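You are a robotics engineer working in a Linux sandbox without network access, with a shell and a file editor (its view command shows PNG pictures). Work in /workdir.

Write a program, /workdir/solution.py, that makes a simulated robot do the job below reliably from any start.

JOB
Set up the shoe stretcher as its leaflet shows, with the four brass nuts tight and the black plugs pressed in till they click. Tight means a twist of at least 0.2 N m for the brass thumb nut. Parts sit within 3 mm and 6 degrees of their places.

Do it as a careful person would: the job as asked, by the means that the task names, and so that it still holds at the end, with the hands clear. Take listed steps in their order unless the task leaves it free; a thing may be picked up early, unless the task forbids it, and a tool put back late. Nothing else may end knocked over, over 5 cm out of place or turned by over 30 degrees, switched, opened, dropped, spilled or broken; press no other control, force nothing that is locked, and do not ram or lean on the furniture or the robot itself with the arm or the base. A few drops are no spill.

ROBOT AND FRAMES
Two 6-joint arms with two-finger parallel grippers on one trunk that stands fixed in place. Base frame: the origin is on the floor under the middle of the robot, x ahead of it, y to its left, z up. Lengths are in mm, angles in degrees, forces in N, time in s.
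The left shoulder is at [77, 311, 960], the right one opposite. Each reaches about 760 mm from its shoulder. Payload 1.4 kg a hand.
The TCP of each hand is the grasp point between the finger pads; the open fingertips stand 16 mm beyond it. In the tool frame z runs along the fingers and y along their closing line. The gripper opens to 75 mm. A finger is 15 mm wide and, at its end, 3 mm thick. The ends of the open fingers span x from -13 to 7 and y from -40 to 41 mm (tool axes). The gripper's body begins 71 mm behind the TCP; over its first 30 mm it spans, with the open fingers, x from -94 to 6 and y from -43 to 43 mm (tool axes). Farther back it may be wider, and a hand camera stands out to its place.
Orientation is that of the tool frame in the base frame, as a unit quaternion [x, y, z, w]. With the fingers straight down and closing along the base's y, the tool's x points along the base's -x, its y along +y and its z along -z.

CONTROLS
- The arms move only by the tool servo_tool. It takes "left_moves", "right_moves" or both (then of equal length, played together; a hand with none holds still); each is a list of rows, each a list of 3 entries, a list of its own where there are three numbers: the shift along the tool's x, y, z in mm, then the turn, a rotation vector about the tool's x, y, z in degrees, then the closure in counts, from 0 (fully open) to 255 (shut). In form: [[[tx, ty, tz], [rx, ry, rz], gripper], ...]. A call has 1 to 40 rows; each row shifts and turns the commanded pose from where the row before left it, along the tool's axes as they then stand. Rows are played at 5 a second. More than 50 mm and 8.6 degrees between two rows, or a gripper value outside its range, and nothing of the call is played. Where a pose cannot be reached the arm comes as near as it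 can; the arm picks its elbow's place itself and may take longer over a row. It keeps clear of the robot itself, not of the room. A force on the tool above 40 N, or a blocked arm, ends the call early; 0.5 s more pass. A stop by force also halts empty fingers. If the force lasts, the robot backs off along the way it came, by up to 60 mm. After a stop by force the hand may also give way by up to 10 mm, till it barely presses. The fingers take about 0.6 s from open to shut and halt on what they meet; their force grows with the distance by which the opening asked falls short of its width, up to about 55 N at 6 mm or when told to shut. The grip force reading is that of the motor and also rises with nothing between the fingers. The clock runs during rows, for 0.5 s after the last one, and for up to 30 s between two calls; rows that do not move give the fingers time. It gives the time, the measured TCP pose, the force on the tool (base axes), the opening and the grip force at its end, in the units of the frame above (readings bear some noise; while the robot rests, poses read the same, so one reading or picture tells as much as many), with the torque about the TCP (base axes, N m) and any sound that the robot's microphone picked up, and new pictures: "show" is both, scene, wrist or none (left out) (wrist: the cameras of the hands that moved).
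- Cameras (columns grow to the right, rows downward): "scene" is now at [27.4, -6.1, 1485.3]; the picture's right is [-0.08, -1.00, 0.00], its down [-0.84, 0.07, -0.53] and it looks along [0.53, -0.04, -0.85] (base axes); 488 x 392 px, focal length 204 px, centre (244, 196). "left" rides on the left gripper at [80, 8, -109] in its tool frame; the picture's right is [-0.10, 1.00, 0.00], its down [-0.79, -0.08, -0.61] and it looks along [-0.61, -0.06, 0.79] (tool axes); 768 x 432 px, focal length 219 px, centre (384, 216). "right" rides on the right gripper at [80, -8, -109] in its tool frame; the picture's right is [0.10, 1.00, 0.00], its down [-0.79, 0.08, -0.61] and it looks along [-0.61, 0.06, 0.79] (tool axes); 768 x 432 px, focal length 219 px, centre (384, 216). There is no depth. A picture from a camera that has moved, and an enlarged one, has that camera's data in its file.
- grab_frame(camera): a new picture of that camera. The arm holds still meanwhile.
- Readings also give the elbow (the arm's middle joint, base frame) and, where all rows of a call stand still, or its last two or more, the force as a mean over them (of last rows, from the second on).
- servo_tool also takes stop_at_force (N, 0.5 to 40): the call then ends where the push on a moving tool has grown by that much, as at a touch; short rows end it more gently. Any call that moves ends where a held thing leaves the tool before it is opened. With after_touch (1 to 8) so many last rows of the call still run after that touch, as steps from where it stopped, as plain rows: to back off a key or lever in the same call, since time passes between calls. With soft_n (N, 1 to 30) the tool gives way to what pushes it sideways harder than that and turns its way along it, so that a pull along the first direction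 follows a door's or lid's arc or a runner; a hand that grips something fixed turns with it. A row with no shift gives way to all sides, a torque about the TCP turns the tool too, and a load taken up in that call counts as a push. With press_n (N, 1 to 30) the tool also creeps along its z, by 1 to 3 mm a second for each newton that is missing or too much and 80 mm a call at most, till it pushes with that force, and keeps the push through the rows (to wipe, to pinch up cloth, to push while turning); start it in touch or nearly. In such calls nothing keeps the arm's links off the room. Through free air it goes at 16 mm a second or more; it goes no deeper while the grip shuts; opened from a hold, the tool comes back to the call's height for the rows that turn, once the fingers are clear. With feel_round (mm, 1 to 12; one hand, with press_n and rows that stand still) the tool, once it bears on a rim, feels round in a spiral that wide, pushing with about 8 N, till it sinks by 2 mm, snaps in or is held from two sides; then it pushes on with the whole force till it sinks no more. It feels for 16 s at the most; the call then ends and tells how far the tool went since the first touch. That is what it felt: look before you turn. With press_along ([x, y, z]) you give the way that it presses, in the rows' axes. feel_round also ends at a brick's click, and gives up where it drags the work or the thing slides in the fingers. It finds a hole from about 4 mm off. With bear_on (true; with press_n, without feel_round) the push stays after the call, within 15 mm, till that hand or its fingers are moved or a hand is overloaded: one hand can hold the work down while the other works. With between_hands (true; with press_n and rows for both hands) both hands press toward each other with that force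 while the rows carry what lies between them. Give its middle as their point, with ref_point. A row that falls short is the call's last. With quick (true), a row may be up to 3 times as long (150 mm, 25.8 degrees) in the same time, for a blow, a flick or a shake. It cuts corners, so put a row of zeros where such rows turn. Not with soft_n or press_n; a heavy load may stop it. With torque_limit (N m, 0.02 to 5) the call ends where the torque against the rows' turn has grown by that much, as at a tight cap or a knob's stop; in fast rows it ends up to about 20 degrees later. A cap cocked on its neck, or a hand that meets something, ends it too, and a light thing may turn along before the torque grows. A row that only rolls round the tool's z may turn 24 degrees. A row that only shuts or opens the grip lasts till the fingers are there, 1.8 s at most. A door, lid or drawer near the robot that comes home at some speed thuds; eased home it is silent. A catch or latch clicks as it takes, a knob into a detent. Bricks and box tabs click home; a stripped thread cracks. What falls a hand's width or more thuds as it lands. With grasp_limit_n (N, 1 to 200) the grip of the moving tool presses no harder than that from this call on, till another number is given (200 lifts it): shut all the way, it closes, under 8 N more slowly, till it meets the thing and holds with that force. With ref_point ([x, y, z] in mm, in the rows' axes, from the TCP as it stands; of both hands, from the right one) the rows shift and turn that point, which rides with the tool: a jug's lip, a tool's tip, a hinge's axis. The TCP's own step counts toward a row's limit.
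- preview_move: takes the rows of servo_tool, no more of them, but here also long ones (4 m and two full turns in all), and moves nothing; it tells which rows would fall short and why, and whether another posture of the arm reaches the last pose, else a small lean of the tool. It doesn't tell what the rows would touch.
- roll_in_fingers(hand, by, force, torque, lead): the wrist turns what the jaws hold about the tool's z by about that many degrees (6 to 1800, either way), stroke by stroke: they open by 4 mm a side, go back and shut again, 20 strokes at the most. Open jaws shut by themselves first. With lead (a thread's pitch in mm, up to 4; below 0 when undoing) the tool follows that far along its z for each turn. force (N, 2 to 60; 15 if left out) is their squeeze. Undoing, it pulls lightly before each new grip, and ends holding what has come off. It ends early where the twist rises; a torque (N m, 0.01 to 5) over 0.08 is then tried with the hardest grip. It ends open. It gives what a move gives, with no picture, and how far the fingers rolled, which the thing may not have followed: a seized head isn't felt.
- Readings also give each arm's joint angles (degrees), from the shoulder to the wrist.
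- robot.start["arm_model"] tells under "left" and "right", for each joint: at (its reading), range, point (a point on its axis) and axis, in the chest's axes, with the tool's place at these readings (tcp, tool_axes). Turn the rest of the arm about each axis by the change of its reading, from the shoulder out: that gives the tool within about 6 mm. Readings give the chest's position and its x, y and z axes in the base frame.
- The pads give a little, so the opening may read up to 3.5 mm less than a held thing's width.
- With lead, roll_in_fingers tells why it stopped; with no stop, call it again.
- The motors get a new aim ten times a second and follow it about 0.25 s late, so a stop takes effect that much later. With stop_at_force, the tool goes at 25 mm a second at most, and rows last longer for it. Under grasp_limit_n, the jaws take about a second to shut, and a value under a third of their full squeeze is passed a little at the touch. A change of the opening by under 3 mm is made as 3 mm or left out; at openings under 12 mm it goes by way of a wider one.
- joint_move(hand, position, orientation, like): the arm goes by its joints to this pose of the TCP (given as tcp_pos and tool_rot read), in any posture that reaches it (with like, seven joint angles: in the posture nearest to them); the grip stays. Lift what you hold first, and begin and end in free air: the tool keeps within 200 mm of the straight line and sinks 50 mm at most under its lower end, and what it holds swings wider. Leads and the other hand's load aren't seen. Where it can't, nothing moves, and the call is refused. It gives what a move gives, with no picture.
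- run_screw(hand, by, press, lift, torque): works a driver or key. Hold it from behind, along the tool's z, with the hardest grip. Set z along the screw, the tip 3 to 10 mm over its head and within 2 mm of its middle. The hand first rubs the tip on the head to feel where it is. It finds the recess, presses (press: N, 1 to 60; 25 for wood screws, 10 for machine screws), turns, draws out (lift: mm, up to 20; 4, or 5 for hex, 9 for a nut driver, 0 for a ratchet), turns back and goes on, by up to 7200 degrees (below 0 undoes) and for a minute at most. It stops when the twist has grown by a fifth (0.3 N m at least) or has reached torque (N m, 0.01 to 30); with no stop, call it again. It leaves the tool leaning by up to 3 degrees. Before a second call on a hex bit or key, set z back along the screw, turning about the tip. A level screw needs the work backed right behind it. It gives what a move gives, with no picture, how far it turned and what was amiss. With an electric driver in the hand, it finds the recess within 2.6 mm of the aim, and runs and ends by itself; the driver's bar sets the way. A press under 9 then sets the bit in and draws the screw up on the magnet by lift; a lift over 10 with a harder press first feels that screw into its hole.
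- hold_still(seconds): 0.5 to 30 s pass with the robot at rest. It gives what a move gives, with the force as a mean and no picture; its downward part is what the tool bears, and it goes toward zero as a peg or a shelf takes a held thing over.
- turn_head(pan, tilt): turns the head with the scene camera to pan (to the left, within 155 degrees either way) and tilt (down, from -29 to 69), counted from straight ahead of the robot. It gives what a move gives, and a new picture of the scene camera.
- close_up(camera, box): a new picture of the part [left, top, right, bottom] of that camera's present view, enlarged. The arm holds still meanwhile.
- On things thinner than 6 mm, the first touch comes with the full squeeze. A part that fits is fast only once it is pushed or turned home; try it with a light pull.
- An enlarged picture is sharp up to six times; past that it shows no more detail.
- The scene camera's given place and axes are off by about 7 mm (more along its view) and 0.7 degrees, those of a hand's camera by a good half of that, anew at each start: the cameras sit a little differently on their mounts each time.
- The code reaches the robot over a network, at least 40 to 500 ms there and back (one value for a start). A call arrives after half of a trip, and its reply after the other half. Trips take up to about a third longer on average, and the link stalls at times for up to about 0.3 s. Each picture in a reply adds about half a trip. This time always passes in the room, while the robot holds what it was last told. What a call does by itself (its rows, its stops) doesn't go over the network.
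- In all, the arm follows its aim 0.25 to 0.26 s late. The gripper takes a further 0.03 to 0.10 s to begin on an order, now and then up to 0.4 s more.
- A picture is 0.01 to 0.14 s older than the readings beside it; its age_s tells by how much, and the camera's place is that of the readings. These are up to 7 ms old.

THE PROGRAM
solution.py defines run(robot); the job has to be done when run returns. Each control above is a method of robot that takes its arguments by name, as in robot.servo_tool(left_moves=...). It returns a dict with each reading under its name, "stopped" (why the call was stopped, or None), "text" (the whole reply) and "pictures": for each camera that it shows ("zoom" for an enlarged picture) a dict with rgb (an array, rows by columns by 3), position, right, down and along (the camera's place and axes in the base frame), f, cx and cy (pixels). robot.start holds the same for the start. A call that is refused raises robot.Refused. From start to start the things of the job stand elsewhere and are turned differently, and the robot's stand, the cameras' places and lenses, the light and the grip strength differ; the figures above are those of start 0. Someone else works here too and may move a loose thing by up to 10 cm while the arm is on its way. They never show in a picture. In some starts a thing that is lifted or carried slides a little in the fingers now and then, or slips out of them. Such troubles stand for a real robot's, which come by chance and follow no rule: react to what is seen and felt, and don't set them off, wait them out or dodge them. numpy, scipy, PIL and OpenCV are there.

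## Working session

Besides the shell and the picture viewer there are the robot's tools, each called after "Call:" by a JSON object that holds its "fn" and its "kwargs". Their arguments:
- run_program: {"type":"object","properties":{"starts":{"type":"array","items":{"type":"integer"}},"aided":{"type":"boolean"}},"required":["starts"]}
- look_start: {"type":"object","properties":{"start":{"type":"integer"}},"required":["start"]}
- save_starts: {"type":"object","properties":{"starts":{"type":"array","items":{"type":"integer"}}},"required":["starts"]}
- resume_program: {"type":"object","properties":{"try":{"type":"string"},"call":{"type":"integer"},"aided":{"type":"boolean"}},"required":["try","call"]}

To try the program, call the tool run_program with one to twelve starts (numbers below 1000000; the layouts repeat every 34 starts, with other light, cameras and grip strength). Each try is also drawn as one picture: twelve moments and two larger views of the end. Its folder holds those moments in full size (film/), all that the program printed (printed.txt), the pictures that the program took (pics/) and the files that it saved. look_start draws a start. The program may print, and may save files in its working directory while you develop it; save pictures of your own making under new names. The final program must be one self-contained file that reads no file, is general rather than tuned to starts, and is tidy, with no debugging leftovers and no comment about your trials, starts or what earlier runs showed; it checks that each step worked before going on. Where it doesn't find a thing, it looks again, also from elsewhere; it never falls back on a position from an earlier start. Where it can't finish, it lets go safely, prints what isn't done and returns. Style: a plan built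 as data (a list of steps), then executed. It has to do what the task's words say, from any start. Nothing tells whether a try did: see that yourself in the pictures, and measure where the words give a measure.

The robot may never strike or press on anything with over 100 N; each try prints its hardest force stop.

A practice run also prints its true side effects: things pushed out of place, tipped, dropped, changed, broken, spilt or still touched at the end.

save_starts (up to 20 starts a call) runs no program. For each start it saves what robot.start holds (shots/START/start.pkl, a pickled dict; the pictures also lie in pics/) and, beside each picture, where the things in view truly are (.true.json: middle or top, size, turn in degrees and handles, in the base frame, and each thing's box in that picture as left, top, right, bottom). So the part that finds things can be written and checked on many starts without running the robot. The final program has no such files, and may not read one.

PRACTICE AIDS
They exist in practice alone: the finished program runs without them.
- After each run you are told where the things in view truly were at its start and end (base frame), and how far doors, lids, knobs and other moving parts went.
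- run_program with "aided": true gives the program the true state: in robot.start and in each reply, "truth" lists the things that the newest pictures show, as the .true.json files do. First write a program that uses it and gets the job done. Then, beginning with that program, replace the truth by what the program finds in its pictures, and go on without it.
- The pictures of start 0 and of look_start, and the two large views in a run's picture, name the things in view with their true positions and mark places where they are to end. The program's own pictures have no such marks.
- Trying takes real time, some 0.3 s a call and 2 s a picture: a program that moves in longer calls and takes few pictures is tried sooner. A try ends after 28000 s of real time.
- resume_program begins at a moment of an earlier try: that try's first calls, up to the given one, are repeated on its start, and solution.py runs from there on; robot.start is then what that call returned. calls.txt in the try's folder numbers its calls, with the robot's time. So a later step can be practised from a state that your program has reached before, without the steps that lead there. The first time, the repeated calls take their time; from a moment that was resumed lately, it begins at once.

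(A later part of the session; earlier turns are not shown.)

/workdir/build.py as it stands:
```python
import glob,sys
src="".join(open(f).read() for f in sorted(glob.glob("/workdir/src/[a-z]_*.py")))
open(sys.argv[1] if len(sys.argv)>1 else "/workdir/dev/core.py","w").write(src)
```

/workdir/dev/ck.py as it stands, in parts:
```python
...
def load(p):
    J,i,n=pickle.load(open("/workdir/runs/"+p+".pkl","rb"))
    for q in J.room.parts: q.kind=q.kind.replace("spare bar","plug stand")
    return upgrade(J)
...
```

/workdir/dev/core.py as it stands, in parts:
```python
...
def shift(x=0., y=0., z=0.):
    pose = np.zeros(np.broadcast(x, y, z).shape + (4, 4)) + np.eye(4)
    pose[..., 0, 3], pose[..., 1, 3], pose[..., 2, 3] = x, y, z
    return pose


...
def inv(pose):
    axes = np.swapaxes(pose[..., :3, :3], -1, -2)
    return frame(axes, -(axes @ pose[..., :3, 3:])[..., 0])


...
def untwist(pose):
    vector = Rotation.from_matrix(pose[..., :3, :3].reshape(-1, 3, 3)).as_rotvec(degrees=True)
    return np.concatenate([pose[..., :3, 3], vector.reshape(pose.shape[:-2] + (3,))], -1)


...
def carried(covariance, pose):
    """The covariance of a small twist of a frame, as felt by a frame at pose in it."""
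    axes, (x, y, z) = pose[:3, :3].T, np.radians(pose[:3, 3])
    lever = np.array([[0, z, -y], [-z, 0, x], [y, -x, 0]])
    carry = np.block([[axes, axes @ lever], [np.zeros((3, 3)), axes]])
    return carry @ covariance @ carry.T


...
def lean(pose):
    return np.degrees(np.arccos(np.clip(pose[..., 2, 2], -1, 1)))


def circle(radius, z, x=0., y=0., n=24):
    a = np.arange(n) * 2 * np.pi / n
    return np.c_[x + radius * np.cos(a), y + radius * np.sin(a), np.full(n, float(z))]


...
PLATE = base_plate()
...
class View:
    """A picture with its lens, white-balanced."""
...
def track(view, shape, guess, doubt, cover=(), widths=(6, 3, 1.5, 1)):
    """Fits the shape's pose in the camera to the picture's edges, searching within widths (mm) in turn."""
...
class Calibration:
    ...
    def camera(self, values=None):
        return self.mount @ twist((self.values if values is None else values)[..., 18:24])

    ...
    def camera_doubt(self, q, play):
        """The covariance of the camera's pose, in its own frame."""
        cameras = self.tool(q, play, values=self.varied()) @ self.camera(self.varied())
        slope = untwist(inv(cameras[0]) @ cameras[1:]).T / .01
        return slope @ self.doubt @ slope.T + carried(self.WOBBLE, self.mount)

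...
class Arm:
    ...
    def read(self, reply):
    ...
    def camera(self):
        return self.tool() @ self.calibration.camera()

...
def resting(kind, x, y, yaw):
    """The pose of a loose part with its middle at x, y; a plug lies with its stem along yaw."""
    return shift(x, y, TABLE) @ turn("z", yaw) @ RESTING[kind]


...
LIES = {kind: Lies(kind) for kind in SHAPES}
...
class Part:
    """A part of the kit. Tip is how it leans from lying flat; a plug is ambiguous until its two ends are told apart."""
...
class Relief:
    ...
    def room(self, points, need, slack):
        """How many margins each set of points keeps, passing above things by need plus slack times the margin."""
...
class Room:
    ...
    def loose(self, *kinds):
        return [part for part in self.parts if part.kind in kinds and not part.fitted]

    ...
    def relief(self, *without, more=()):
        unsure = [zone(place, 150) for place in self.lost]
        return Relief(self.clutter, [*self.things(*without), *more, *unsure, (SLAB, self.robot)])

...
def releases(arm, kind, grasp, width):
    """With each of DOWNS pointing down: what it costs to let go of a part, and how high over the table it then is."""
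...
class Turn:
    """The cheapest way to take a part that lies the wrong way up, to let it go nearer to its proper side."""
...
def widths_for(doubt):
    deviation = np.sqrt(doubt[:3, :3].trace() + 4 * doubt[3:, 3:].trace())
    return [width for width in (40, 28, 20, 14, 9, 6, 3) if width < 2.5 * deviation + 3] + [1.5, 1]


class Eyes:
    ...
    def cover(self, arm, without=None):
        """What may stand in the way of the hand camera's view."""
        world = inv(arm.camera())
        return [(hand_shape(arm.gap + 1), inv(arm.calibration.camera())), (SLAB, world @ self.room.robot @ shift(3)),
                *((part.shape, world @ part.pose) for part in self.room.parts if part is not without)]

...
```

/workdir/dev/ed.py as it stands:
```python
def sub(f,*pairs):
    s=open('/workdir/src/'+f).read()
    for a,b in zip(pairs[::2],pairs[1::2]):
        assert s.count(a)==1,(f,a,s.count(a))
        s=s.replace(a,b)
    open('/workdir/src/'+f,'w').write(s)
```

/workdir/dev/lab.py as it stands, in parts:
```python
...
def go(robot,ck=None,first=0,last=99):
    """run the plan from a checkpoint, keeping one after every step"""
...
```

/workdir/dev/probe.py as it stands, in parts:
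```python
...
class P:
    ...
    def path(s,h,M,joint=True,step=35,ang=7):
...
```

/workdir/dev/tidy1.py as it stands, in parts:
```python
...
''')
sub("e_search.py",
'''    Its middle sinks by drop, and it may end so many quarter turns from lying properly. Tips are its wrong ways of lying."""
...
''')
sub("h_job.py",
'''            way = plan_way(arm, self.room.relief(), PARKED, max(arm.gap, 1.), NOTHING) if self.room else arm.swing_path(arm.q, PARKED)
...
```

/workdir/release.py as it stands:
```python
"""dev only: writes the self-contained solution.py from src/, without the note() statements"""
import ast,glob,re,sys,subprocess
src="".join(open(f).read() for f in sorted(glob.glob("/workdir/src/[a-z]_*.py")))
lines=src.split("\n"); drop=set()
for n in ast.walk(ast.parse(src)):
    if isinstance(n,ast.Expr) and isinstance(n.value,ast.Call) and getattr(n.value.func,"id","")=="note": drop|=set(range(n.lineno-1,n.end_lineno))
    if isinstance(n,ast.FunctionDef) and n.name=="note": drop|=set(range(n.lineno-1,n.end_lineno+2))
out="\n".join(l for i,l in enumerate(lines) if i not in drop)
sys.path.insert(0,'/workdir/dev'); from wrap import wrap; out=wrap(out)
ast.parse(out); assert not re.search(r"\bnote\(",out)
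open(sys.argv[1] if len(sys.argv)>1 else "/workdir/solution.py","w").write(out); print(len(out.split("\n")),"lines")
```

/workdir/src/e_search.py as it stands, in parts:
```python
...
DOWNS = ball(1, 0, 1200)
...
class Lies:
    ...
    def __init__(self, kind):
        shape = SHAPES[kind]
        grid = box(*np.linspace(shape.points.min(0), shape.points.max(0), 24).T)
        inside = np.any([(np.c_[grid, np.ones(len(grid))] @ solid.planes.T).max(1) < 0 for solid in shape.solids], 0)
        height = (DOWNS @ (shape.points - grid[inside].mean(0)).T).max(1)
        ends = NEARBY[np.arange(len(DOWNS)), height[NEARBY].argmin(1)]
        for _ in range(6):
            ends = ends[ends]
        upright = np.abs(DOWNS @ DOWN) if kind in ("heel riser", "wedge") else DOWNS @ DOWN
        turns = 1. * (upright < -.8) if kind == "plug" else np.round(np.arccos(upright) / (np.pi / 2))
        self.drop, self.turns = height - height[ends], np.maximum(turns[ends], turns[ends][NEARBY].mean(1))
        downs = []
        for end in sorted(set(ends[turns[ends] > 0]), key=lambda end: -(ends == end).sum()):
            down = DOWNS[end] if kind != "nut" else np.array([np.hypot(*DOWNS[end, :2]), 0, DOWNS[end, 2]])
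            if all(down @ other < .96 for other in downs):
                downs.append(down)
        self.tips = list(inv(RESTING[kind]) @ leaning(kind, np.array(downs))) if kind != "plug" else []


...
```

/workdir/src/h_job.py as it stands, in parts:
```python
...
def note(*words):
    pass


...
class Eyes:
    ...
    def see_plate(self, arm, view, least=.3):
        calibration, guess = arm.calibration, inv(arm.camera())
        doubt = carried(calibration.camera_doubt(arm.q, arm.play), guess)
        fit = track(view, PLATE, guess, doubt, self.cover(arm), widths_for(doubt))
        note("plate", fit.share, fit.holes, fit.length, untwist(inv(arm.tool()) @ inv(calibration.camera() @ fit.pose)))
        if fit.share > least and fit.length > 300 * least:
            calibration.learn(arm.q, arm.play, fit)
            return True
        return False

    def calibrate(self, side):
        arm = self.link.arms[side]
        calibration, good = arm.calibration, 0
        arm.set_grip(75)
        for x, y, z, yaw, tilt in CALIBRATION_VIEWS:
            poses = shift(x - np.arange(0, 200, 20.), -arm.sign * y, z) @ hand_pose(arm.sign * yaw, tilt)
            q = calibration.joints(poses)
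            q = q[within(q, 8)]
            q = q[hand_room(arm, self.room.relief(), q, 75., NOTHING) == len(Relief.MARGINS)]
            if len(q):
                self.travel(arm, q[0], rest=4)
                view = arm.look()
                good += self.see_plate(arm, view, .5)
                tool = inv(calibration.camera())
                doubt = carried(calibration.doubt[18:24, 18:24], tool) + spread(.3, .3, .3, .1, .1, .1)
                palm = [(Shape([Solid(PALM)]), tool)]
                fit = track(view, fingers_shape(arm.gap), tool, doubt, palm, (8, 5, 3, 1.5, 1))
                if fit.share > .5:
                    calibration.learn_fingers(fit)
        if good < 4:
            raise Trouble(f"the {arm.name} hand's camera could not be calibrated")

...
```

```bash
cd /workdir/dev && cat > cal_t.py <<'E'
import sys,glob,json,pickle,time; sys.path.insert(0,"/workdir/dev")
import core as K; from core import *
from PIL import Image
np.set_printoptions(precision=1,suppress=True,linewidth=200)
def case(run,side):
    J,i,n=pickle.load(open(f"/workdir/runs/{run}/ck/s{0 if side=='left' else 1}.pkl","rb"))
    L=pickle.load(open(f"/workdir/runs/{run}/log.pkl","rb"))
    arm=J.link.arms[side]
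    for r in L:
        if r["n"]<=n: continue
        if "left_tcp_pos" in r:
            for a in J.arms: a.read(r)
        if r["call"]=="grab_frame": break
    f=sorted(x for x in glob.glob(f"/workdir/runs/{run}/pics/*_{side}.png") if "000_" not in x)[0]
    p=json.load(open(f[:-3]+"json")); p["rgb"]=np.array(Image.open(f).convert("RGB"))
    return J,arm,View(p,arm.white)
for run,side in (("086_start205","right"),("086_start171","left"),("086_start171","right"),("050_start15","left"),("050_start15","right")):
    try: J,arm,view=case(run,side)
    except Exception as e: print(run,side,e); continue
    guess=inv(arm.camera()); doubt=carried(arm.calibration.camera_doubt(arm.q,arm.play),guess)
    print(run,side,np.sqrt(np.diag(doubt)),widths_for(doubt))
    for d in [(0,0,0),*circle(25,0,6)] if 0 else [(0,0),(25,0),(-25,0),(0,25),(0,-25),(25,25),(-25,25),(25,-25),(-25,-25)]:
        t=time.time(); fit=track(view,PLATE,guess@shift(*d),doubt,J.cover(arm),widths_for(doubt))
        print("  ",d,"%.2f %.2f %.0f"%(fit.share,fit.holes,fit.length),untwist(inv(guess)@fit.pose),"%.2f"%(time.time()-t))
E
python3 cal_t.py; grep -n "def circle" -A4 ../src/*; grep -n "def box" -A4 ../src/*
```

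```text
086_start205 right [15.6 20.9 16.4  2.5  3.2  2.7] [40, 28, 20, 14, 9, 6, 3, 1.5, 1]
   (0, 0) 0.52 0.09 456 [ -9.9 -37.2 -19.9  -2.2   6.3   1. ] 0.07
   (25, 0) 0.05 0.03 44 [39.4 -9.1  7.4  1.2 -1.4 -1.3] 0.07
   (-25, 0) 0.93 0.77 805 [-28.  -40.1 -11.3  -3.8   4.   -0.8] 0.07
   (0, 25) 0.25 0.00 241 [ -4.6  31.9 -30.8  -3.1   5.2   0. ] 0.07
   (0, -25) 0.53 0.09 461 [ -9.8 -37.3 -20.1  -2.    6.2   1. ] 0.07
   (25, 25) 0.08 0.07 77 [48.4 31.9 -2.2 -1.2 -2.4  1.2] 0.07
   (-25, 25) 0.29 0.03 276 [-25.5  30.8 -23.3  -3.8   1.8  -0.9] 0.07
   (25, -25) 0.25 0.08 220 [ 40.7 -43.1 -23.3   0.4   3.9  -1.1] 0.07
   (-25, -25) 0.93 0.77 805 [-28.  -40.1 -11.3  -3.8   4.   -0.8] 0.07
086_start171 left [15.6 18.5 15.9  2.2  3.4  2.7] [40, 28, 20, 14, 9, 6, 3, 1.5, 1]
   (0, 0) 0.90 0.96 843 [ -6.5 -15.4  -7.7  -0.1   2.2   1.3] 0.07
   (25, 0) 0.55 0.11 509 [ 12.9 -19.8 -15.7  -1.2   4.4  -0.5] 0.07
   (-25, 0) 0.91 0.96 846 [ -6.5 -15.4  -7.7  -0.1   2.2   1.4] 0.07
   (0, 25) 0.91 0.95 849 [ -6.5 -15.4  -7.7  -0.1   2.2   1.3] 0.07
   (0, -25) 0.91 0.95 853 [ -6.5 -15.4  -7.7  -0.1   2.2   1.4] 0.07
   (25, 25) 0.91 0.96 850 [ -6.5 -15.4  -7.7  -0.1   2.2   1.3] 0.07
   (-25, 25) 0.91 0.95 849 [ -6.5 -15.4  -7.7  -0.1   2.2   1.3] 0.07
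   (25, -25) 0.54 0.12 508 [ 12.8 -20.1 -15.8  -1.1   4.4  -0.6] 0.08
   (-25, -25) 0.91 0.95 848 [ -6.5 -15.4  -7.7  -0.1   2.2   1.4] 0.07
086_start171 right [15.5 21.3 16.4  2.6  3.1  2.7] [40, 28, 20, 14, 9, 6, 3, 1.5, 1]
   (0, 0) 0.30 0.00 269 [ -8.7  19.6 -18.9  -3.4   2.   -0.1] 0.07
   (25, 0) 0.12 0.07 107 [ 1.  16.4 30.8  1.  -4.8  0.7] 0.07
   (-25, 0) 0.30 0.00 273 [ -8.2  19.5 -20.7  -3.8   1.5  -0.7] 0.07
   (0, 25) 0.30 0.00 270 [ -8.9  19.1 -18.3  -3.9   2.2  -0.8] 0.07
   (0, -25) 0.93 0.75 869 [-11.1 -50.6  -9.3  -4.2   3.3  -0.9] 0.07
   (25, 25) 0.26 0.00 254 [ 14.3  21.8 -28.3  -2.5   5.    1.8] 0.07
   (-25, 25) 0.29 0.00 270 [ -8.5  19.2 -19.5  -4.1   1.8  -0.8] 0.07
   (25, -25) 0.51 0.14 473 [  8.2 -51.1 -16.7  -1.3   6.2   1.3] 0.08
   (-25, -25) 0.93 0.75 868 [-11.1 -50.6  -9.3  -4.2   3.3  -0.9] 0.07
../src/a_geometry.py:97:def circle(radius, z, x=0., y=0., n=24):
../src/a_geometry.py-98-    a = np.arange(n) * 2 * np.pi / n
../src/a_geometry.py-99-    return np.c_[x + radius * np.cos(a), y + radius * np.sin(a), np.full(n, float(z))]
../src/a_geometry.py-100-
../src/a_geometry.py-101-
../src/a_geometry.py:106:def box(xs, ys, zs):
../src/a_geometry.py-107-    return np.array([(x, y, z) for x in xs for y in ys for z in zs], float)
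../src/a_geometry.py-108-
../src/a_geometry.py-109-
../src/a_geometry.py-110-def ball(radius, centre, n=30):Traceback (most recent call last):
  File "/workdir/dev/cal_t.py", line 20, in <module>
    guess=inv(arm.camera()); doubt=carried(arm.calibration.camera_doubt(arm.q,arm.play),guess)
              ~~~~~~~~~~^^
  File "/workdir/dev/core.py", line 657, in camera
    return self.tool() @ self.calibration.camera()
           ~~~~~~~~~^^
  File "/workdir/dev/core.py", line 654, in tool
    return self.calibration.tool(self.q, self.play)
           ~~~~~~~~~~~~~~~~~~~~~^^^^^^^^^^^^^^^^^^^
  File "/workdir/dev/core.py", line 560, in tool
    return self.robot(v) @ links(self.sign, true)[6]
           ~~~~~~~~~~^^^
  File "/workdir/dev/core.py", line 564, in robot
    tied = shift(*np.moveaxis(v[..., :6] @ self.tie, -1, 0))
                                           ^^^^^^^^
AttributeError: 'Calibration' object has no attribute 'tie'
```

```bash
cd /workdir/dev && python3 - <<'E'
from ed import sub
sub("h_job.py",'''        fit = track(view, PLATE, guess, doubt, self.cover(arm), widths_for(doubt))
        note("plate"''','''        widths = widths_for(doubt)
        asides = (0, -25, 25) if widths[0] > 20 else (0,)
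        fit = max((track(view, PLATE, guess @ shift(x, y), doubt, self.cover(arm), widths)
                   for x, y in product(asides, asides)), key=lambda fit: fit.share)
        note("plate"''')
sub("h_job.py","good += self.see_plate(arm, view, .5)","good += self.see_plate(arm, view, .6)")
sub("e_search.py",'''        downs = []
        for end in''','''        # A toe half that is let go leaning toward its top rolls back onto it.
        self.turns = np.maximum(self.turns, 2 * (DOWNS[:, 2] > .1) * ("toe" in kind))
        downs = []
        for end in''')
E
cd .. && python3 build.py && grep -n "tip off\|STEP\|TROUBLE\|CHECKPOINT" runs/086_start127/notes.txt | cut -c1-200 | head -90
```

```text
1:12 STEP 0 find the plate and the parts True clock 0 cpu 19
2:12 CHECKPOINT s0
11:29 STEP 1 calibrate the left hand True clock 63 cpu 1
12:29 CHECKPOINT s1
21:47 STEP 2 calibrate the right hand True clock 103 cpu 2
22:47 CHECKPOINT s2
23:47 STEP 3 look for hidden parts True clock 103 cpu 0
24:47 CHECKPOINT s3
76:109 STEP 4 rake in what lies out of reach True clock 260 cpu 25
77:109 CHECKPOINT s4
101:133 STEP 5 fit the heel riser (left stretcher) True clock 316 cpu 1
102:133 CHECKPOINT s5
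132:162 STEP 6 fit the heel riser (right stretcher) True clock 381 cpu 3
133:162 CHECKPOINT s6
156:185 STEP 7 fit the spreader wedge (left stretcher) True clock 424 cpu 1
157:185 CHECKPOINT s7
186:216 STEP 8 fit the spreader wedge (right stretcher) True clock 499 cpu 1
187:216 CHECKPOINT s8
201:229 TROUBLE fit the inner toe half (left stretcher) stopped in row 8 (left hand): the held thing left the tool; the commanded pose is now the measured one
216:251 tip off 14.26 [ 0.9  0.2 -0.4] 3.00 0.00 [-0.9 -0.2  0.5]
233:269 tip off 14.52 [-0.1  0.9  0.4] 9.05 1.08 [ 0.2 -0.9  0.3]
250:287 tip off 14.13 [-0.2  0.9  0.3] 7.82 1.00 [ 0.1 -0.9  0.4]
268:308 tip off 14.52 [-0.2  0.9  0.4] 3.30 1.17 [-0.   0.9  0.5]
285:327 tip off 13.59 [-0.2  0.9  0.3] 6.05 1.00 [ 0.1 -0.9  0.4]
302:345 tip off 14.51 [-0.2  0.9  0.4] 3.00 1.17 [-0.1  0.9  0.5]
320:365 tip off 13.93 [-0.2  0.9  0.3] 4.66 1.00 [-0.   0.9  0.4]
337:383 tip off 14.10 [-0.2  0.9  0.3] 8.14 1.00 [ 0.1 -0.9  0.4]
341:391 TROUBLE fit the inner toe half (left stretcher) the left inner toe could not be held the right way
364:414 tip off 14.53 [-0.1  0.9  0.4] 10.03 1.08 [0.  0.9 0.4]
395:448 tip off 14.89 [0.1 0.9 0.3] 3.42 1.04 [ 0.  -0.9  0.3]
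420:478 tip off 14.20 [-0.1  0.9  0.4] 8.78 1.08 [0.  0.9 0.4]
437:497 tip off 14.24 [-0.2  0.9  0.3] 8.77 1.00 [ 0.1 -0.9  0.4]
455:517 tip off 14.50 [-0.2  0.9  0.4] 3.00 1.17 [-0.   0.9  0.5]
459:525 TROUBLE fit the inner toe half (left stretcher) the left inner toe could not be held the right way
473:536 tip off 14.19 [-0.2  0.9  0.3] 8.70 1.00 [ 0.1 -0.9  0.4]
491:556 tip off 14.87 [-0.2 -0.9  0.3] 4.38 1.17 [ 0.  -0.9  0.4]
516:585 tip off 15.04 [-0.1  0.9  0.4] 8.91 1.08 [0.1 0.9 0.4]
533:604 tip off 4.98 [-0.1  0.6 -0.8] 3.00 0.00 [0.1 0.8 0.6]
573:650 STEP 9 fit the inner toe half (left stretcher) True clock 1583 cpu 82
574:650 CHECKPOINT s9
596:673 STEP 10 fit the inner toe half (right stretcher) True clock 1630 cpu 2
597:673 CHECKPOINT s10
618:694 STEP 11 fit the outer toe half (left stretcher) True clock 1674 cpu 2
619:694 CHECKPOINT s11
641:717 STEP 12 fit the outer toe half (right stretcher) True clock 1721 cpu 2
642:717 CHECKPOINT s12
684:764 STEP 13 stand a plug in the inner toe half (left stretcher) True clock 1829 cpu 7
685:764 CHECKPOINT s13
696:780 STEP 14 press the inner plug till it clicks (left stretcher) True clock 1857 cpu 0
697:780 CHECKPOINT s14
734:821 STEP 15 stand a plug in the inner toe half (right stretcher) True clock 1949 cpu 4
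735:821 CHECKPOINT s15
744:834 STEP 16 press the inner plug till it clicks (right stretcher) True clock 1979 cpu 0
745:834 CHECKPOINT s16
782:874 STEP 17 stand a plug in the outer toe half (left stretcher) True clock 2061 cpu 4
783:874 CHECKPOINT s17
793:888 STEP 18 press the outer plug till it clicks (left stretcher) True clock 2084 cpu 0
794:888 CHECKPOINT s18
803:895 TROUBLE stand a plug in the outer toe half (right stretcher) the plug is not seen where it was
813:940 TROUBLE stand a plug in the outer toe half (right stretcher) the plug is not seen where it was
823:990 TROUBLE stand a plug in the outer toe half (right stretcher) the plug is not seen where it was
831:1037 TROUBLE stand a plug in the outer toe half (right stretcher) the plug is not seen where it was
839:1087 TROUBLE stand a plug in the outer toe half (right stretcher) the plug is not seen where it was
847:1141 TROUBLE stand a plug in the outer toe half (right stretcher) the plug is not seen where it was
855:1192 TROUBLE stand a plug in the outer toe half (right stretcher) the plug is not seen where it was
863:1243 TROUBLE stand a plug in the outer toe half (right stretcher) the plug is not seen where it was
870:1289 TROUBLE stand a plug in the outer toe half (right stretcher) the plug is not seen where it was
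877:1331 TROUBLE stand a plug in the outer toe half (right stretcher) the plug is not seen where it was
887:1379 TROUBLE stand a plug in the outer toe half (right stretcher) the plug is not seen where it was
895:1428 TROUBLE stand a plug in the outer toe half (right stretcher) the plug is not seen where it was
896:1428 STEP 19 stand a plug in the outer toe half (right stretcher) False clock 3528 cpu 121
```

```bash
cd /workdir && cat > solution.py <<'E'
import sys; sys.path.insert(0,"/workdir/dev")
from lab import *
def run(robot):
    go(robot,"086_start127/ck/s8",last=9)
E
sed -n 214,218p runs/086_start127/calls.txt; sed -n 187,240p runs/086_start127/notes.txt | cut -c1-200
```

```text
214 496.4 s servo_tool
215 499.0 s servo_tool
216 499.1 s close_up
217 500.8 s servo_tool
218 504.9 s servo_tool
216 CHECKPOINT s8
216 route left inner toe left 0.81 None True
219 rival [131.4]
219 loose left inner toe 1.00 1.00 3.96 0.00 [-0.5 -1.5 -0.3]
219 route left inner toe left 0.81 None True
221 sink [2.  1.3 2.9] [0. 0. 0.]
222 sink [0.  1.2 0.4] [1.  0.9 1.6]
223 touched 41.60
224 gripped 41.00 41.47
226 held left inner toe 0.94 0.99 [ 0.3  0.1  0.6 -0.2 -0.2 -0.7]
226 held left inner toe 0.95 0.99 [ 0.3  0.1  0.6 -0.2 -0.2 -0.7]
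226 held left inner toe 0.94 0.99 [ 0.3  0.1  0.6 -0.2 -0.3 -0.7]
226 fit cost 0.42
227    ! servo_tool stopped in row 8 (left hand): the held thing left the tool; the commanded pose is now the measured one
229 TROUBLE fit the inner toe half (left stretcher) stopped in row 8 (left hand): the held thing left the tool; the commanded pose is now the measured one
241 newcomers lost [65.  77.3]
241 route left inner toe left 0.91 None True
244 rival [ 93.  119.5]
244 loose left inner toe 0.97 1.00 3.88 180.00 [-1.9 -1.   5.2]
244 route left inner toe left 4.30 None False
246 sink [ 0.4  2.  -0.5] [0. 0. 0.]
247 sink [-1.3  2.  -1.3] [-0.   1.1 -0.3]
248 touched 41.40
249 gripped 41.00 41.72
251 held left inner toe 0.79 0.79 [-1.6  0.6  0.1  1.  -0.8  0.7]
251 held left inner toe 0.78 0.78 [-1.6  0.5  0.2  0.9 -0.8  0.8]
251 held left inner toe 0.77 0.77 [-1.7  0.5  0.4  1.  -0.8  0.8]
251 fit cost inf
251 set down inf inf [ 66. 238.   0.]
251 tip off 14.26 [ 0.9  0.2 -0.4] 3.00 0.00 [-0.9 -0.2  0.5]
258 round [(1.68, 180, array([-73.5,  29.4, -64. ])), (0.66, 0, array([ -5. , 112.9, -25.1])), (0.31, 90, array([-23.8,  88.2, -45.7]))]
259 rival [112.5  85.2]
259 loose left inner toe 0.87 0.71 4.28 180.00 [-0.2 -0.1 -0.2]
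259 route left inner toe left 5.06 None False
262 rival [116.9  89. ]
262 loose left inner toe 0.93 1.00 4.12 180.00 [ 0.1 -1.8  0.7]
262 route left inner toe left 5.11 None False
264 sink [ 0.8 -2.3  2.1] [0. 0. 0.]
265 sink [ 1.3 -0.7  1. ] [ 1.2 -0.7  1.2]
266 touched 41.90
267 gripped 41.40 41.80
269 held left inner toe 0.82 1.00 [ 1.2 -0.3  1.8 -0.1 -0.1  0.2]
269 held left inner toe 0.79 1.00 [ 1.2 -0.3  1.8 -0.2 -0.1  0.2]
269 held left inner toe 0.79 1.00 [ 1.2 -0.3  1.9 -0.6 -0.2  0.3]
269 fit cost inf
269 set down inf inf [ 66. 238.   0.]
269 tip off 14.52 [-0.1  0.9  0.4] 9.05 1.08 [ 0.2 -0.9  0.3]
276 round [(1.89, 180, array([ 20.3, -10. ,  -8.2])), (0.65, 0, array([22.4,  2.5, 13.9])), (0.55, 89, array([-34.2, 111.7,  22.7]))]
277 rival [125.4 106.7]
277 loose left inner toe 0.97 1.00 4.74 180.00 [-0.2 -0.2 -0.2]
277 route left inner toe left 5.80 None False
280 rival [119.7  86.7]
280 loose left inner toe 0.98 1.00 3.88 180.00 [ 0.4 -0.2  0.2]
280 route left inner toe left 6.05 None False
```

Call:
{"fn": "resume_program", "kwargs": {"try": "086_start127", "call": 216}}

```text
start 127: the program ran to its end; ended at 581 s after 46 calls; force stops 0; side effects: none; picture: runs/087_start127/film.png
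truly, at the start (base frame, mm): left outer toe half middle [610.0, 373.0, 753.0], turned -82.0 degrees; left inner toe half middle [593.0, 273.0, 753.0], turned -83.0 degrees; spreader wedge middle [792.0, 360.0, 753.0], turned -92.0 degrees; instep block middle [551.0, 459.0, 750.0], turned -87.0 degrees; heel riser middle [440.0, 240.0, 746.0], turned -86.0 degrees; heel block middle [439.0, 360.0, 757.0], turned -74.0 degrees; right outer toe half middle [583.0, -163.0, 753.0], turned -85.0 degrees; right inner toe half middle [596.0, -78.0, 753.0], turned -102.0 degrees; spreader wedge middle [374.0, -189.0, 753.0], turned -140.0 degrees; instep block middle [692.0, -280.0, 750.0], turned -54.0 degrees; heel riser middle [455.0, -122.0, 746.0], turned -89.0 degrees; heel block middle [452.0, -197.0, 757.0], turned -89.0 degrees; pressure plug middle [354.0, 142.0, 749.0], turned -80.0 degrees; pressure plug middle [718.0, 323.0, 749.0], turned -54.0 degrees; brass thumb nut middle [346.0, 519.0, 747.0], turned 39.0 degrees; brass thumb nut middle [364.0, 352.0, 747.0], turned 86.0 degrees
truly, at the end (base frame, mm): left outer toe half middle [571.0, 452.0, 753.0], turned -90.0 degrees; left inner toe half middle [581.0, 122.0, 771.0], turned -90.0 degrees; spreader wedge middle [525.0, 14.0, 771.0], turned -87.0 degrees; instep block middle [461.0, 493.0, 750.0], turned 9.0 degrees; heel riser middle [425.0, 14.0, 764.0], turned -90.0 degrees; heel block middle [439.0, 360.0, 757.0], turned -74.0 degrees; right outer toe half middle [583.0, -163.0, 753.0], turned -85.0 degrees; right inner toe half middle [596.0, -78.0, 753.0], turned -102.0 degrees; spreader wedge middle [526.0, 146.0, 771.0], turned -90.0 degrees; instep block middle [692.0, -280.0,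 750.0], turned -54.0 degrees; heel riser middle [426.0, 147.0, 764.0], turned -90.0 degrees; heel block middle [452.0, -197.0, 757.0], turned -89.0 degrees; pressure plug middle [677.0, 297.0, 749.0], turned 34.0 degrees; brass thumb nut middle [346.0, 519.0, 747.0], turned 39.0 degrees; brass thumb nut middle [364.0, 352.0, 747.0], turned 86.0 degrees; pressure plug middle [529.0, -236.0, 749.0], turned 66.0 degrees
fit the inner toe half (left stretcher): stopped in row 8 (left hand): the held thing left the tool; the commanded pose is now the measured one
DONE
```

```bash
cd /workdir && cut -c1-200 runs/087_start127/notes.txt
```

```text
216 route left inner toe left 0.81 None True
219 rival [132.7]
219 loose left inner toe 1.00 1.00 4.08 0.00 [-0.4 -1.6 -0.4]
219 route left inner toe left 0.81 None True
221 sink [1.9 2.  2.7] [0. 0. 0.]
222 sink [0.9 0.4 0.8] [0.9 1.3 1.5]
223 touched 41.60
224 gripped 41.00 41.47
226 held left inner toe 0.92 0.99 [ 2.   0.   2.2 -0.3 -0.2 -1. ]
226 held left inner toe 0.94 0.99 [ 2.  -0.1  2.3 -0.3 -0.2 -0.9]
226 held left inner toe 0.93 0.99 [ 2.  -0.1  2.4 -0.4 -0.2 -0.9]
226 fit cost 0.41
227    ! servo_tool stopped in row 8 (left hand): the held thing left the tool; the commanded pose is now the measured one
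229 TROUBLE fit the inner toe half (left stretcher) stopped in row 8 (left hand): the held thing left the tool; the commanded pose is now the measured one
241 newcomers [157.4 217.9] lost [64.9 77.3]
241 route left inner toe left 0.81 None True
244 rival [132.3  93.9]
244 loose left inner toe 1.00 1.00 4.04 0.00 [-0.8  1.8 -0.7]
244 route left inner toe left 0.81 None True
246 sink [ 1.6 -1.9  2.3] [0. 0. 0.]
247 sink [ 0.3 -1.1 -0.1] [ 1.1 -0.8  1.3]
248 touched 41.80
249 gripped 41.10 41.47
251 held left inner toe 0.93 0.98 [-0.1  0.   0.9 -0.3 -0.2  0.1]
251 held left inner toe 0.93 0.99 [-0.1  0.   0.9 -0.3 -0.2  0.1]
251 held left inner toe 0.94 0.99 [-0.2  0.   0.9 -0.3 -0.2  0.1]
251 fit cost 0.41
253 plate 0.81 0.74 487.02 [-0.5 -0.3 -0.1 -0.1 -0.1 -0. ]
254 held left inner toe 0.92 0.98 [ 0.3  0.1  0.5 -0.1 -2.5 -0.1]
254 held left inner toe 0.92 0.98 [ 0.3  0.1  0.5 -0.1 -2.5 -0.1]
254 held left inner toe 0.92 0.98 [ 0.2  0.1  0.5 -0.2 -2.5 -0.1]
256 peck [-0.4  0.2 -5.1] [0. 0.] [0. 0. 0.] [-0.   0.4  0.1] [ 0.5 -0.1  2.7]
257 down 0 10.60 [-0.5  0.1  3.8 -0.  -3.2  0. ] [0.6 0.4 2. ]
258 down 0 3 [ 0.2 -0.1  2.3  0.4 -0.5  0. ] [-10.9   3.5   2.5]
261 fitted left inner toe 0.89 0.90 278.89 [ 1.2 -1.3  3.3 -1.  -0.4  0.8]
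261 STEP 9 fit the inner toe half (left stretcher) True clock 574 cpu 6
261 CHECKPOINT s9
```

```bash
cd /workdir/dev && cat > turn_t.py <<'E'
import sys,pickle; sys.path.insert(0,"/workdir/dev")
from lab import *
J,i,n=pickle.load(open("/workdir/runs/086_start127/ck/s8.pkl","rb"))
for kind in ("left inner toe","left outer toe"):
  part=J.room.loose(kind)[0]
  for tip in LIES[kind].tips:
    for yaw in (0,60,120,180,240,300):
        p=Part(kind,resting(kind,66,260,yaw)@tip,tip)
        t=Turn(J.room,J.room.relief(part),p,(0,0))
        c,h=releases(t.arm,kind,t.grasp,t.width); k=np.argsort(c)[[0,10,38]]
        print(kind,round(float(lean(tip))),yaw,"%.1f"%t.cost,DOWNS[k].round(1).tolist(),c[k],LIES[kind].turns[k])
E
python3 turn_t.py
```

```text
left inner toe 180 0 5.3 [[0.9, 0.0, -0.4], [0.9, 0.3, -0.2], [0.9, -0.4, -0.2]] [12.3 15.4 17.7] [0.2 0.4 1. ]
left inner toe 180 60 5.0 [[0.9, 0.0, -0.4], [0.9, 0.3, -0.2], [0.9, -0.3, -0.2]] [12.3 15.4 17.7] [0.2 0.4 1. ]
left inner toe 180 120 5.1 [[-0.9, -0.2, -0.4], [-0.4, 0.9, 0.1], [0.1, -0.1, 1.0]] [11.8 15.  17.3] [0. 1. 2.]
left inner toe 180 180 5.3 [[-0.9, -0.2, -0.4], [-0.4, 0.9, 0.1], [0.1, -0.1, 1.0]] [11.8 15.  17.3] [0. 1. 2.]
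left inner toe 180 240 5.1 [[-0.9, -0.2, -0.4], [-0.4, 0.9, 0.1], [0.1, -0.1, 1.0]] [11.8 15.  17.3] [0. 1. 2.]
left inner toe 180 300 5.0 [[0.9, 0.0, -0.4], [0.9, 0.3, -0.2], [0.9, -0.4, -0.2]] [12.3 15.4 17.7] [0.2 0.4 1. ]
left inner toe 90 0 -4.1 [[-0.1, 0.4, -0.9], [-0.2, 0.6, -0.7], [-0.4, 0.5, -0.7]] [3.5 4.3 7.1] [0. 0. 0.]
left inner toe 90 60 -3.8 [[-0.1, 0.6, -0.8], [-0.1, 0.7, -0.7], [-0.1, 0.8, -0.5]] [3.7 4.5 7.2] [0.  0.1 0.5]
left inner toe 90 120 -4.1 [[-0.1, 0.4, -0.9], [-0.2, 0.6, -0.7], [-0.4, 0.5, -0.8]] [3.5 4.3 6.9] [0. 0. 0.]
left inner toe 90 180 -4.1 [[-0.1, 0.4, -0.9], [-0.2, 0.6, -0.7], [-0.4, 0.5, -0.8]] [3.5 4.3 6.9] [0. 0. 0.]
left inner toe 90 240 -3.9 [[-0.1, 0.4, -0.9], [-0.2, 0.6, -0.7], [0.2, 0.4, -0.9]] [3.5 4.3 6.9] [0. 0. 0.]
left inner toe 90 300 -4.1 [[-0.1, 0.4, -0.9], [-0.2, 0.6, -0.7], [-0.4, 0.5, -0.7]] [3.5 4.3 7.1] [0. 0. 0.]
left inner toe 89 0 -4.2 [[0.0, -0.3, -0.9], [-0.1, -0.7, -0.7], [0.4, -0.5, -0.8]] [3.4 4.2 6.6] [0. 0. 0.]
left inner toe 89 60 -4.2 [[0.0, -0.3, -0.9], [-0.1, -0.7, -0.7], [0.4, -0.5, -0.8]] [3.4 4.2 6.6] [0. 0. 0.]
left inner toe 89 120 -3.8 [[-0.0, -0.6, -0.8], [-0.1, -0.7, -0.7], [-0.4, -0.6, -0.7]] [3.7 4.2 7.1] [0. 0. 0.]
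left inner toe 89 180 -4.2 [[0.0, -0.3, -0.9], [-0.1, -0.7, -0.7], [0.4, -0.6, -0.7]] [3.4 4.2 7. ] [0.  0.  0.1]
left inner toe 89 240 -4.2 [[0.0, -0.3, -0.9], [-0.1, -0.7, -0.7], [0.4, -0.6, -0.7]] [3.4 4.2 7. ] [0.  0.  0.1]
left inner toe 89 300 -3.7 [[-0.0, -0.6, -0.8], [-0.1, -0.7, -0.7], [0.4, -0.5, -0.8]] [3.7 4.2 6.6] [0. 0. 0.]
left outer toe 180 0 5.7 [[0.9, 0.0, -0.4], [0.9, 0.2, -0.2], [1.0, 0.3, -0.2]] [12.  14.8 17.3] [0.1 0.5 1. ]
left outer toe 180 60 5.2 [[0.9, -0.2, -0.3], [0.2, -1.0, 0.1], [-0.0, 0.2, 1.0]] [12.4 15.9 17.6] [0.1 1.  2. ]
left outer toe 180 120 3.8 [[-0.9, 0.1, -0.4], [-0.5, 0.8, 0.1], [-0.7, 0.7, 0.1]] [11.1 14.8 16.7] [0.1 1.  1.1]
left outer toe 180 180 4.8 [[-0.9, 0.1, -0.4], [-0.6, -0.8, 0.1], [-0.9, 0.4, -0.3]] [11.1 14.5 16.6] [0.1 1.  1. ]
left outer toe 180 240 4.3 [[-0.9, 0.1, -0.4], [-0.5, 0.8, 0.1], [-0.7, 0.7, 0.1]] [11.1 14.8 16.7] [0.1 1.  1.1]
left outer toe 180 300 5.2 [[0.9, -0.2, -0.3], [0.4, -0.9, 0.1], [0.8, 0.6, -0.0]] [12.4 15.8 17.6] [0.1 1.  1. ]
left outer toe 87 0 -4.1 [[-0.1, -0.4, -0.9], [-0.2, -0.4, -0.9], [0.1, -0.7, -0.7]] [3.5 4.3 7. ] [0.  0.  0.2]
left outer toe 87 60 -4.1 [[-0.1, -0.4, -0.9], [-0.2, -0.4, -0.9], [0.1, -0.7, -0.7]] [3.5 4.3 7. ] [0.  0.  0.2]
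left outer toe 87 120 -3.5 [[-0.1, -0.6, -0.8], [-0.2, -0.6, -0.8], [-0.1, -0.8, -0.6]] [3.5 4.4 7. ] [0.  0.  0.5]
left outer toe 87 180 -4.1 [[-0.1, -0.4, -0.9], [-0.2, -0.2, -1.0], [-0.3, -0.7, -0.7]] [3.5 4.2 6.7] [0.  0.  0.2]
left outer toe 87 240 -4.1 [[-0.1, -0.4, -0.9], [-0.2, -0.2, -1.0], [-0.3, -0.7, -0.7]] [3.5 4.2 6.7] [0.  0.  0.2]
left outer toe 87 300 -3.5 [[-0.1, -0.6, -0.8], [-0.2, -0.6, -0.8], [0.1, -0.8, -0.6]] [3.5 4.8 7.6] [0.  0.  0.4]
left outer toe 91 0 -3.9 [[0.0, 0.4, -0.9], [0.2, 0.6, -0.7], [0.1, 0.8, -0.6]] [3.7 4.1 6.2] [0.  0.  0.3]
left outer toe 91 60 -3.9 [[0.0, 0.4, -0.9], [0.2, 0.6, -0.7], [0.1, 0.8, -0.6]] [3.7 4.1 6.2] [0.  0.  0.3]
left outer toe 91 120 -3.6 [[0.0, 0.4, -0.9], [0.3, 0.7, -0.7], [0.2, 0.8, -0.5]] [3.7 4.3 7.2] [0.  0.  0.4]
left outer toe 91 180 -3.9 [[0.0, 0.4, -0.9], [0.2, 0.6, -0.7], [-0.0, 0.8, -0.6]] [3.7 4.1 6.4] [0.  0.  0.3]
left outer toe 91 240 -3.9 [[0.0, 0.4, -0.9], [0.2, 0.6, -0.7], [-0.0, 0.8, -0.6]] [3.7 4.1 6.4] [0.  0.  0.3]
left outer toe 91 300 -3.6 [[0.1, 0.4, -0.9], [0.3, 0.7, -0.7], [-0.2, 0.6, -0.7]] [3.8 4.3 6.4] [0. 0. 0.]
```

```bash
cd /workdir && python3 release.py && python3 dev/lint.py solution.py; wc -l solution.py; cp solution.py old/release_088.py
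```

```text
2625 lines
uncalled __init__
uncalled __init__
uncalled __init__
uncalled __init__
uncalled __init__
uncalled __init__
uncalled __init__
uncalled __init__
uncalled __init__
uncalled __init__
uncalled __init__
uncalled __init__
uncalled __init__
uncalled __init__
uncalled __init__
uncalled __init__
uncalled __init__
uncalled __init__
uncalled __init__
uncalled __init__
unused global _
lines 2625 longest 120 >130: 0 >120: 0
2624 solution.py
```

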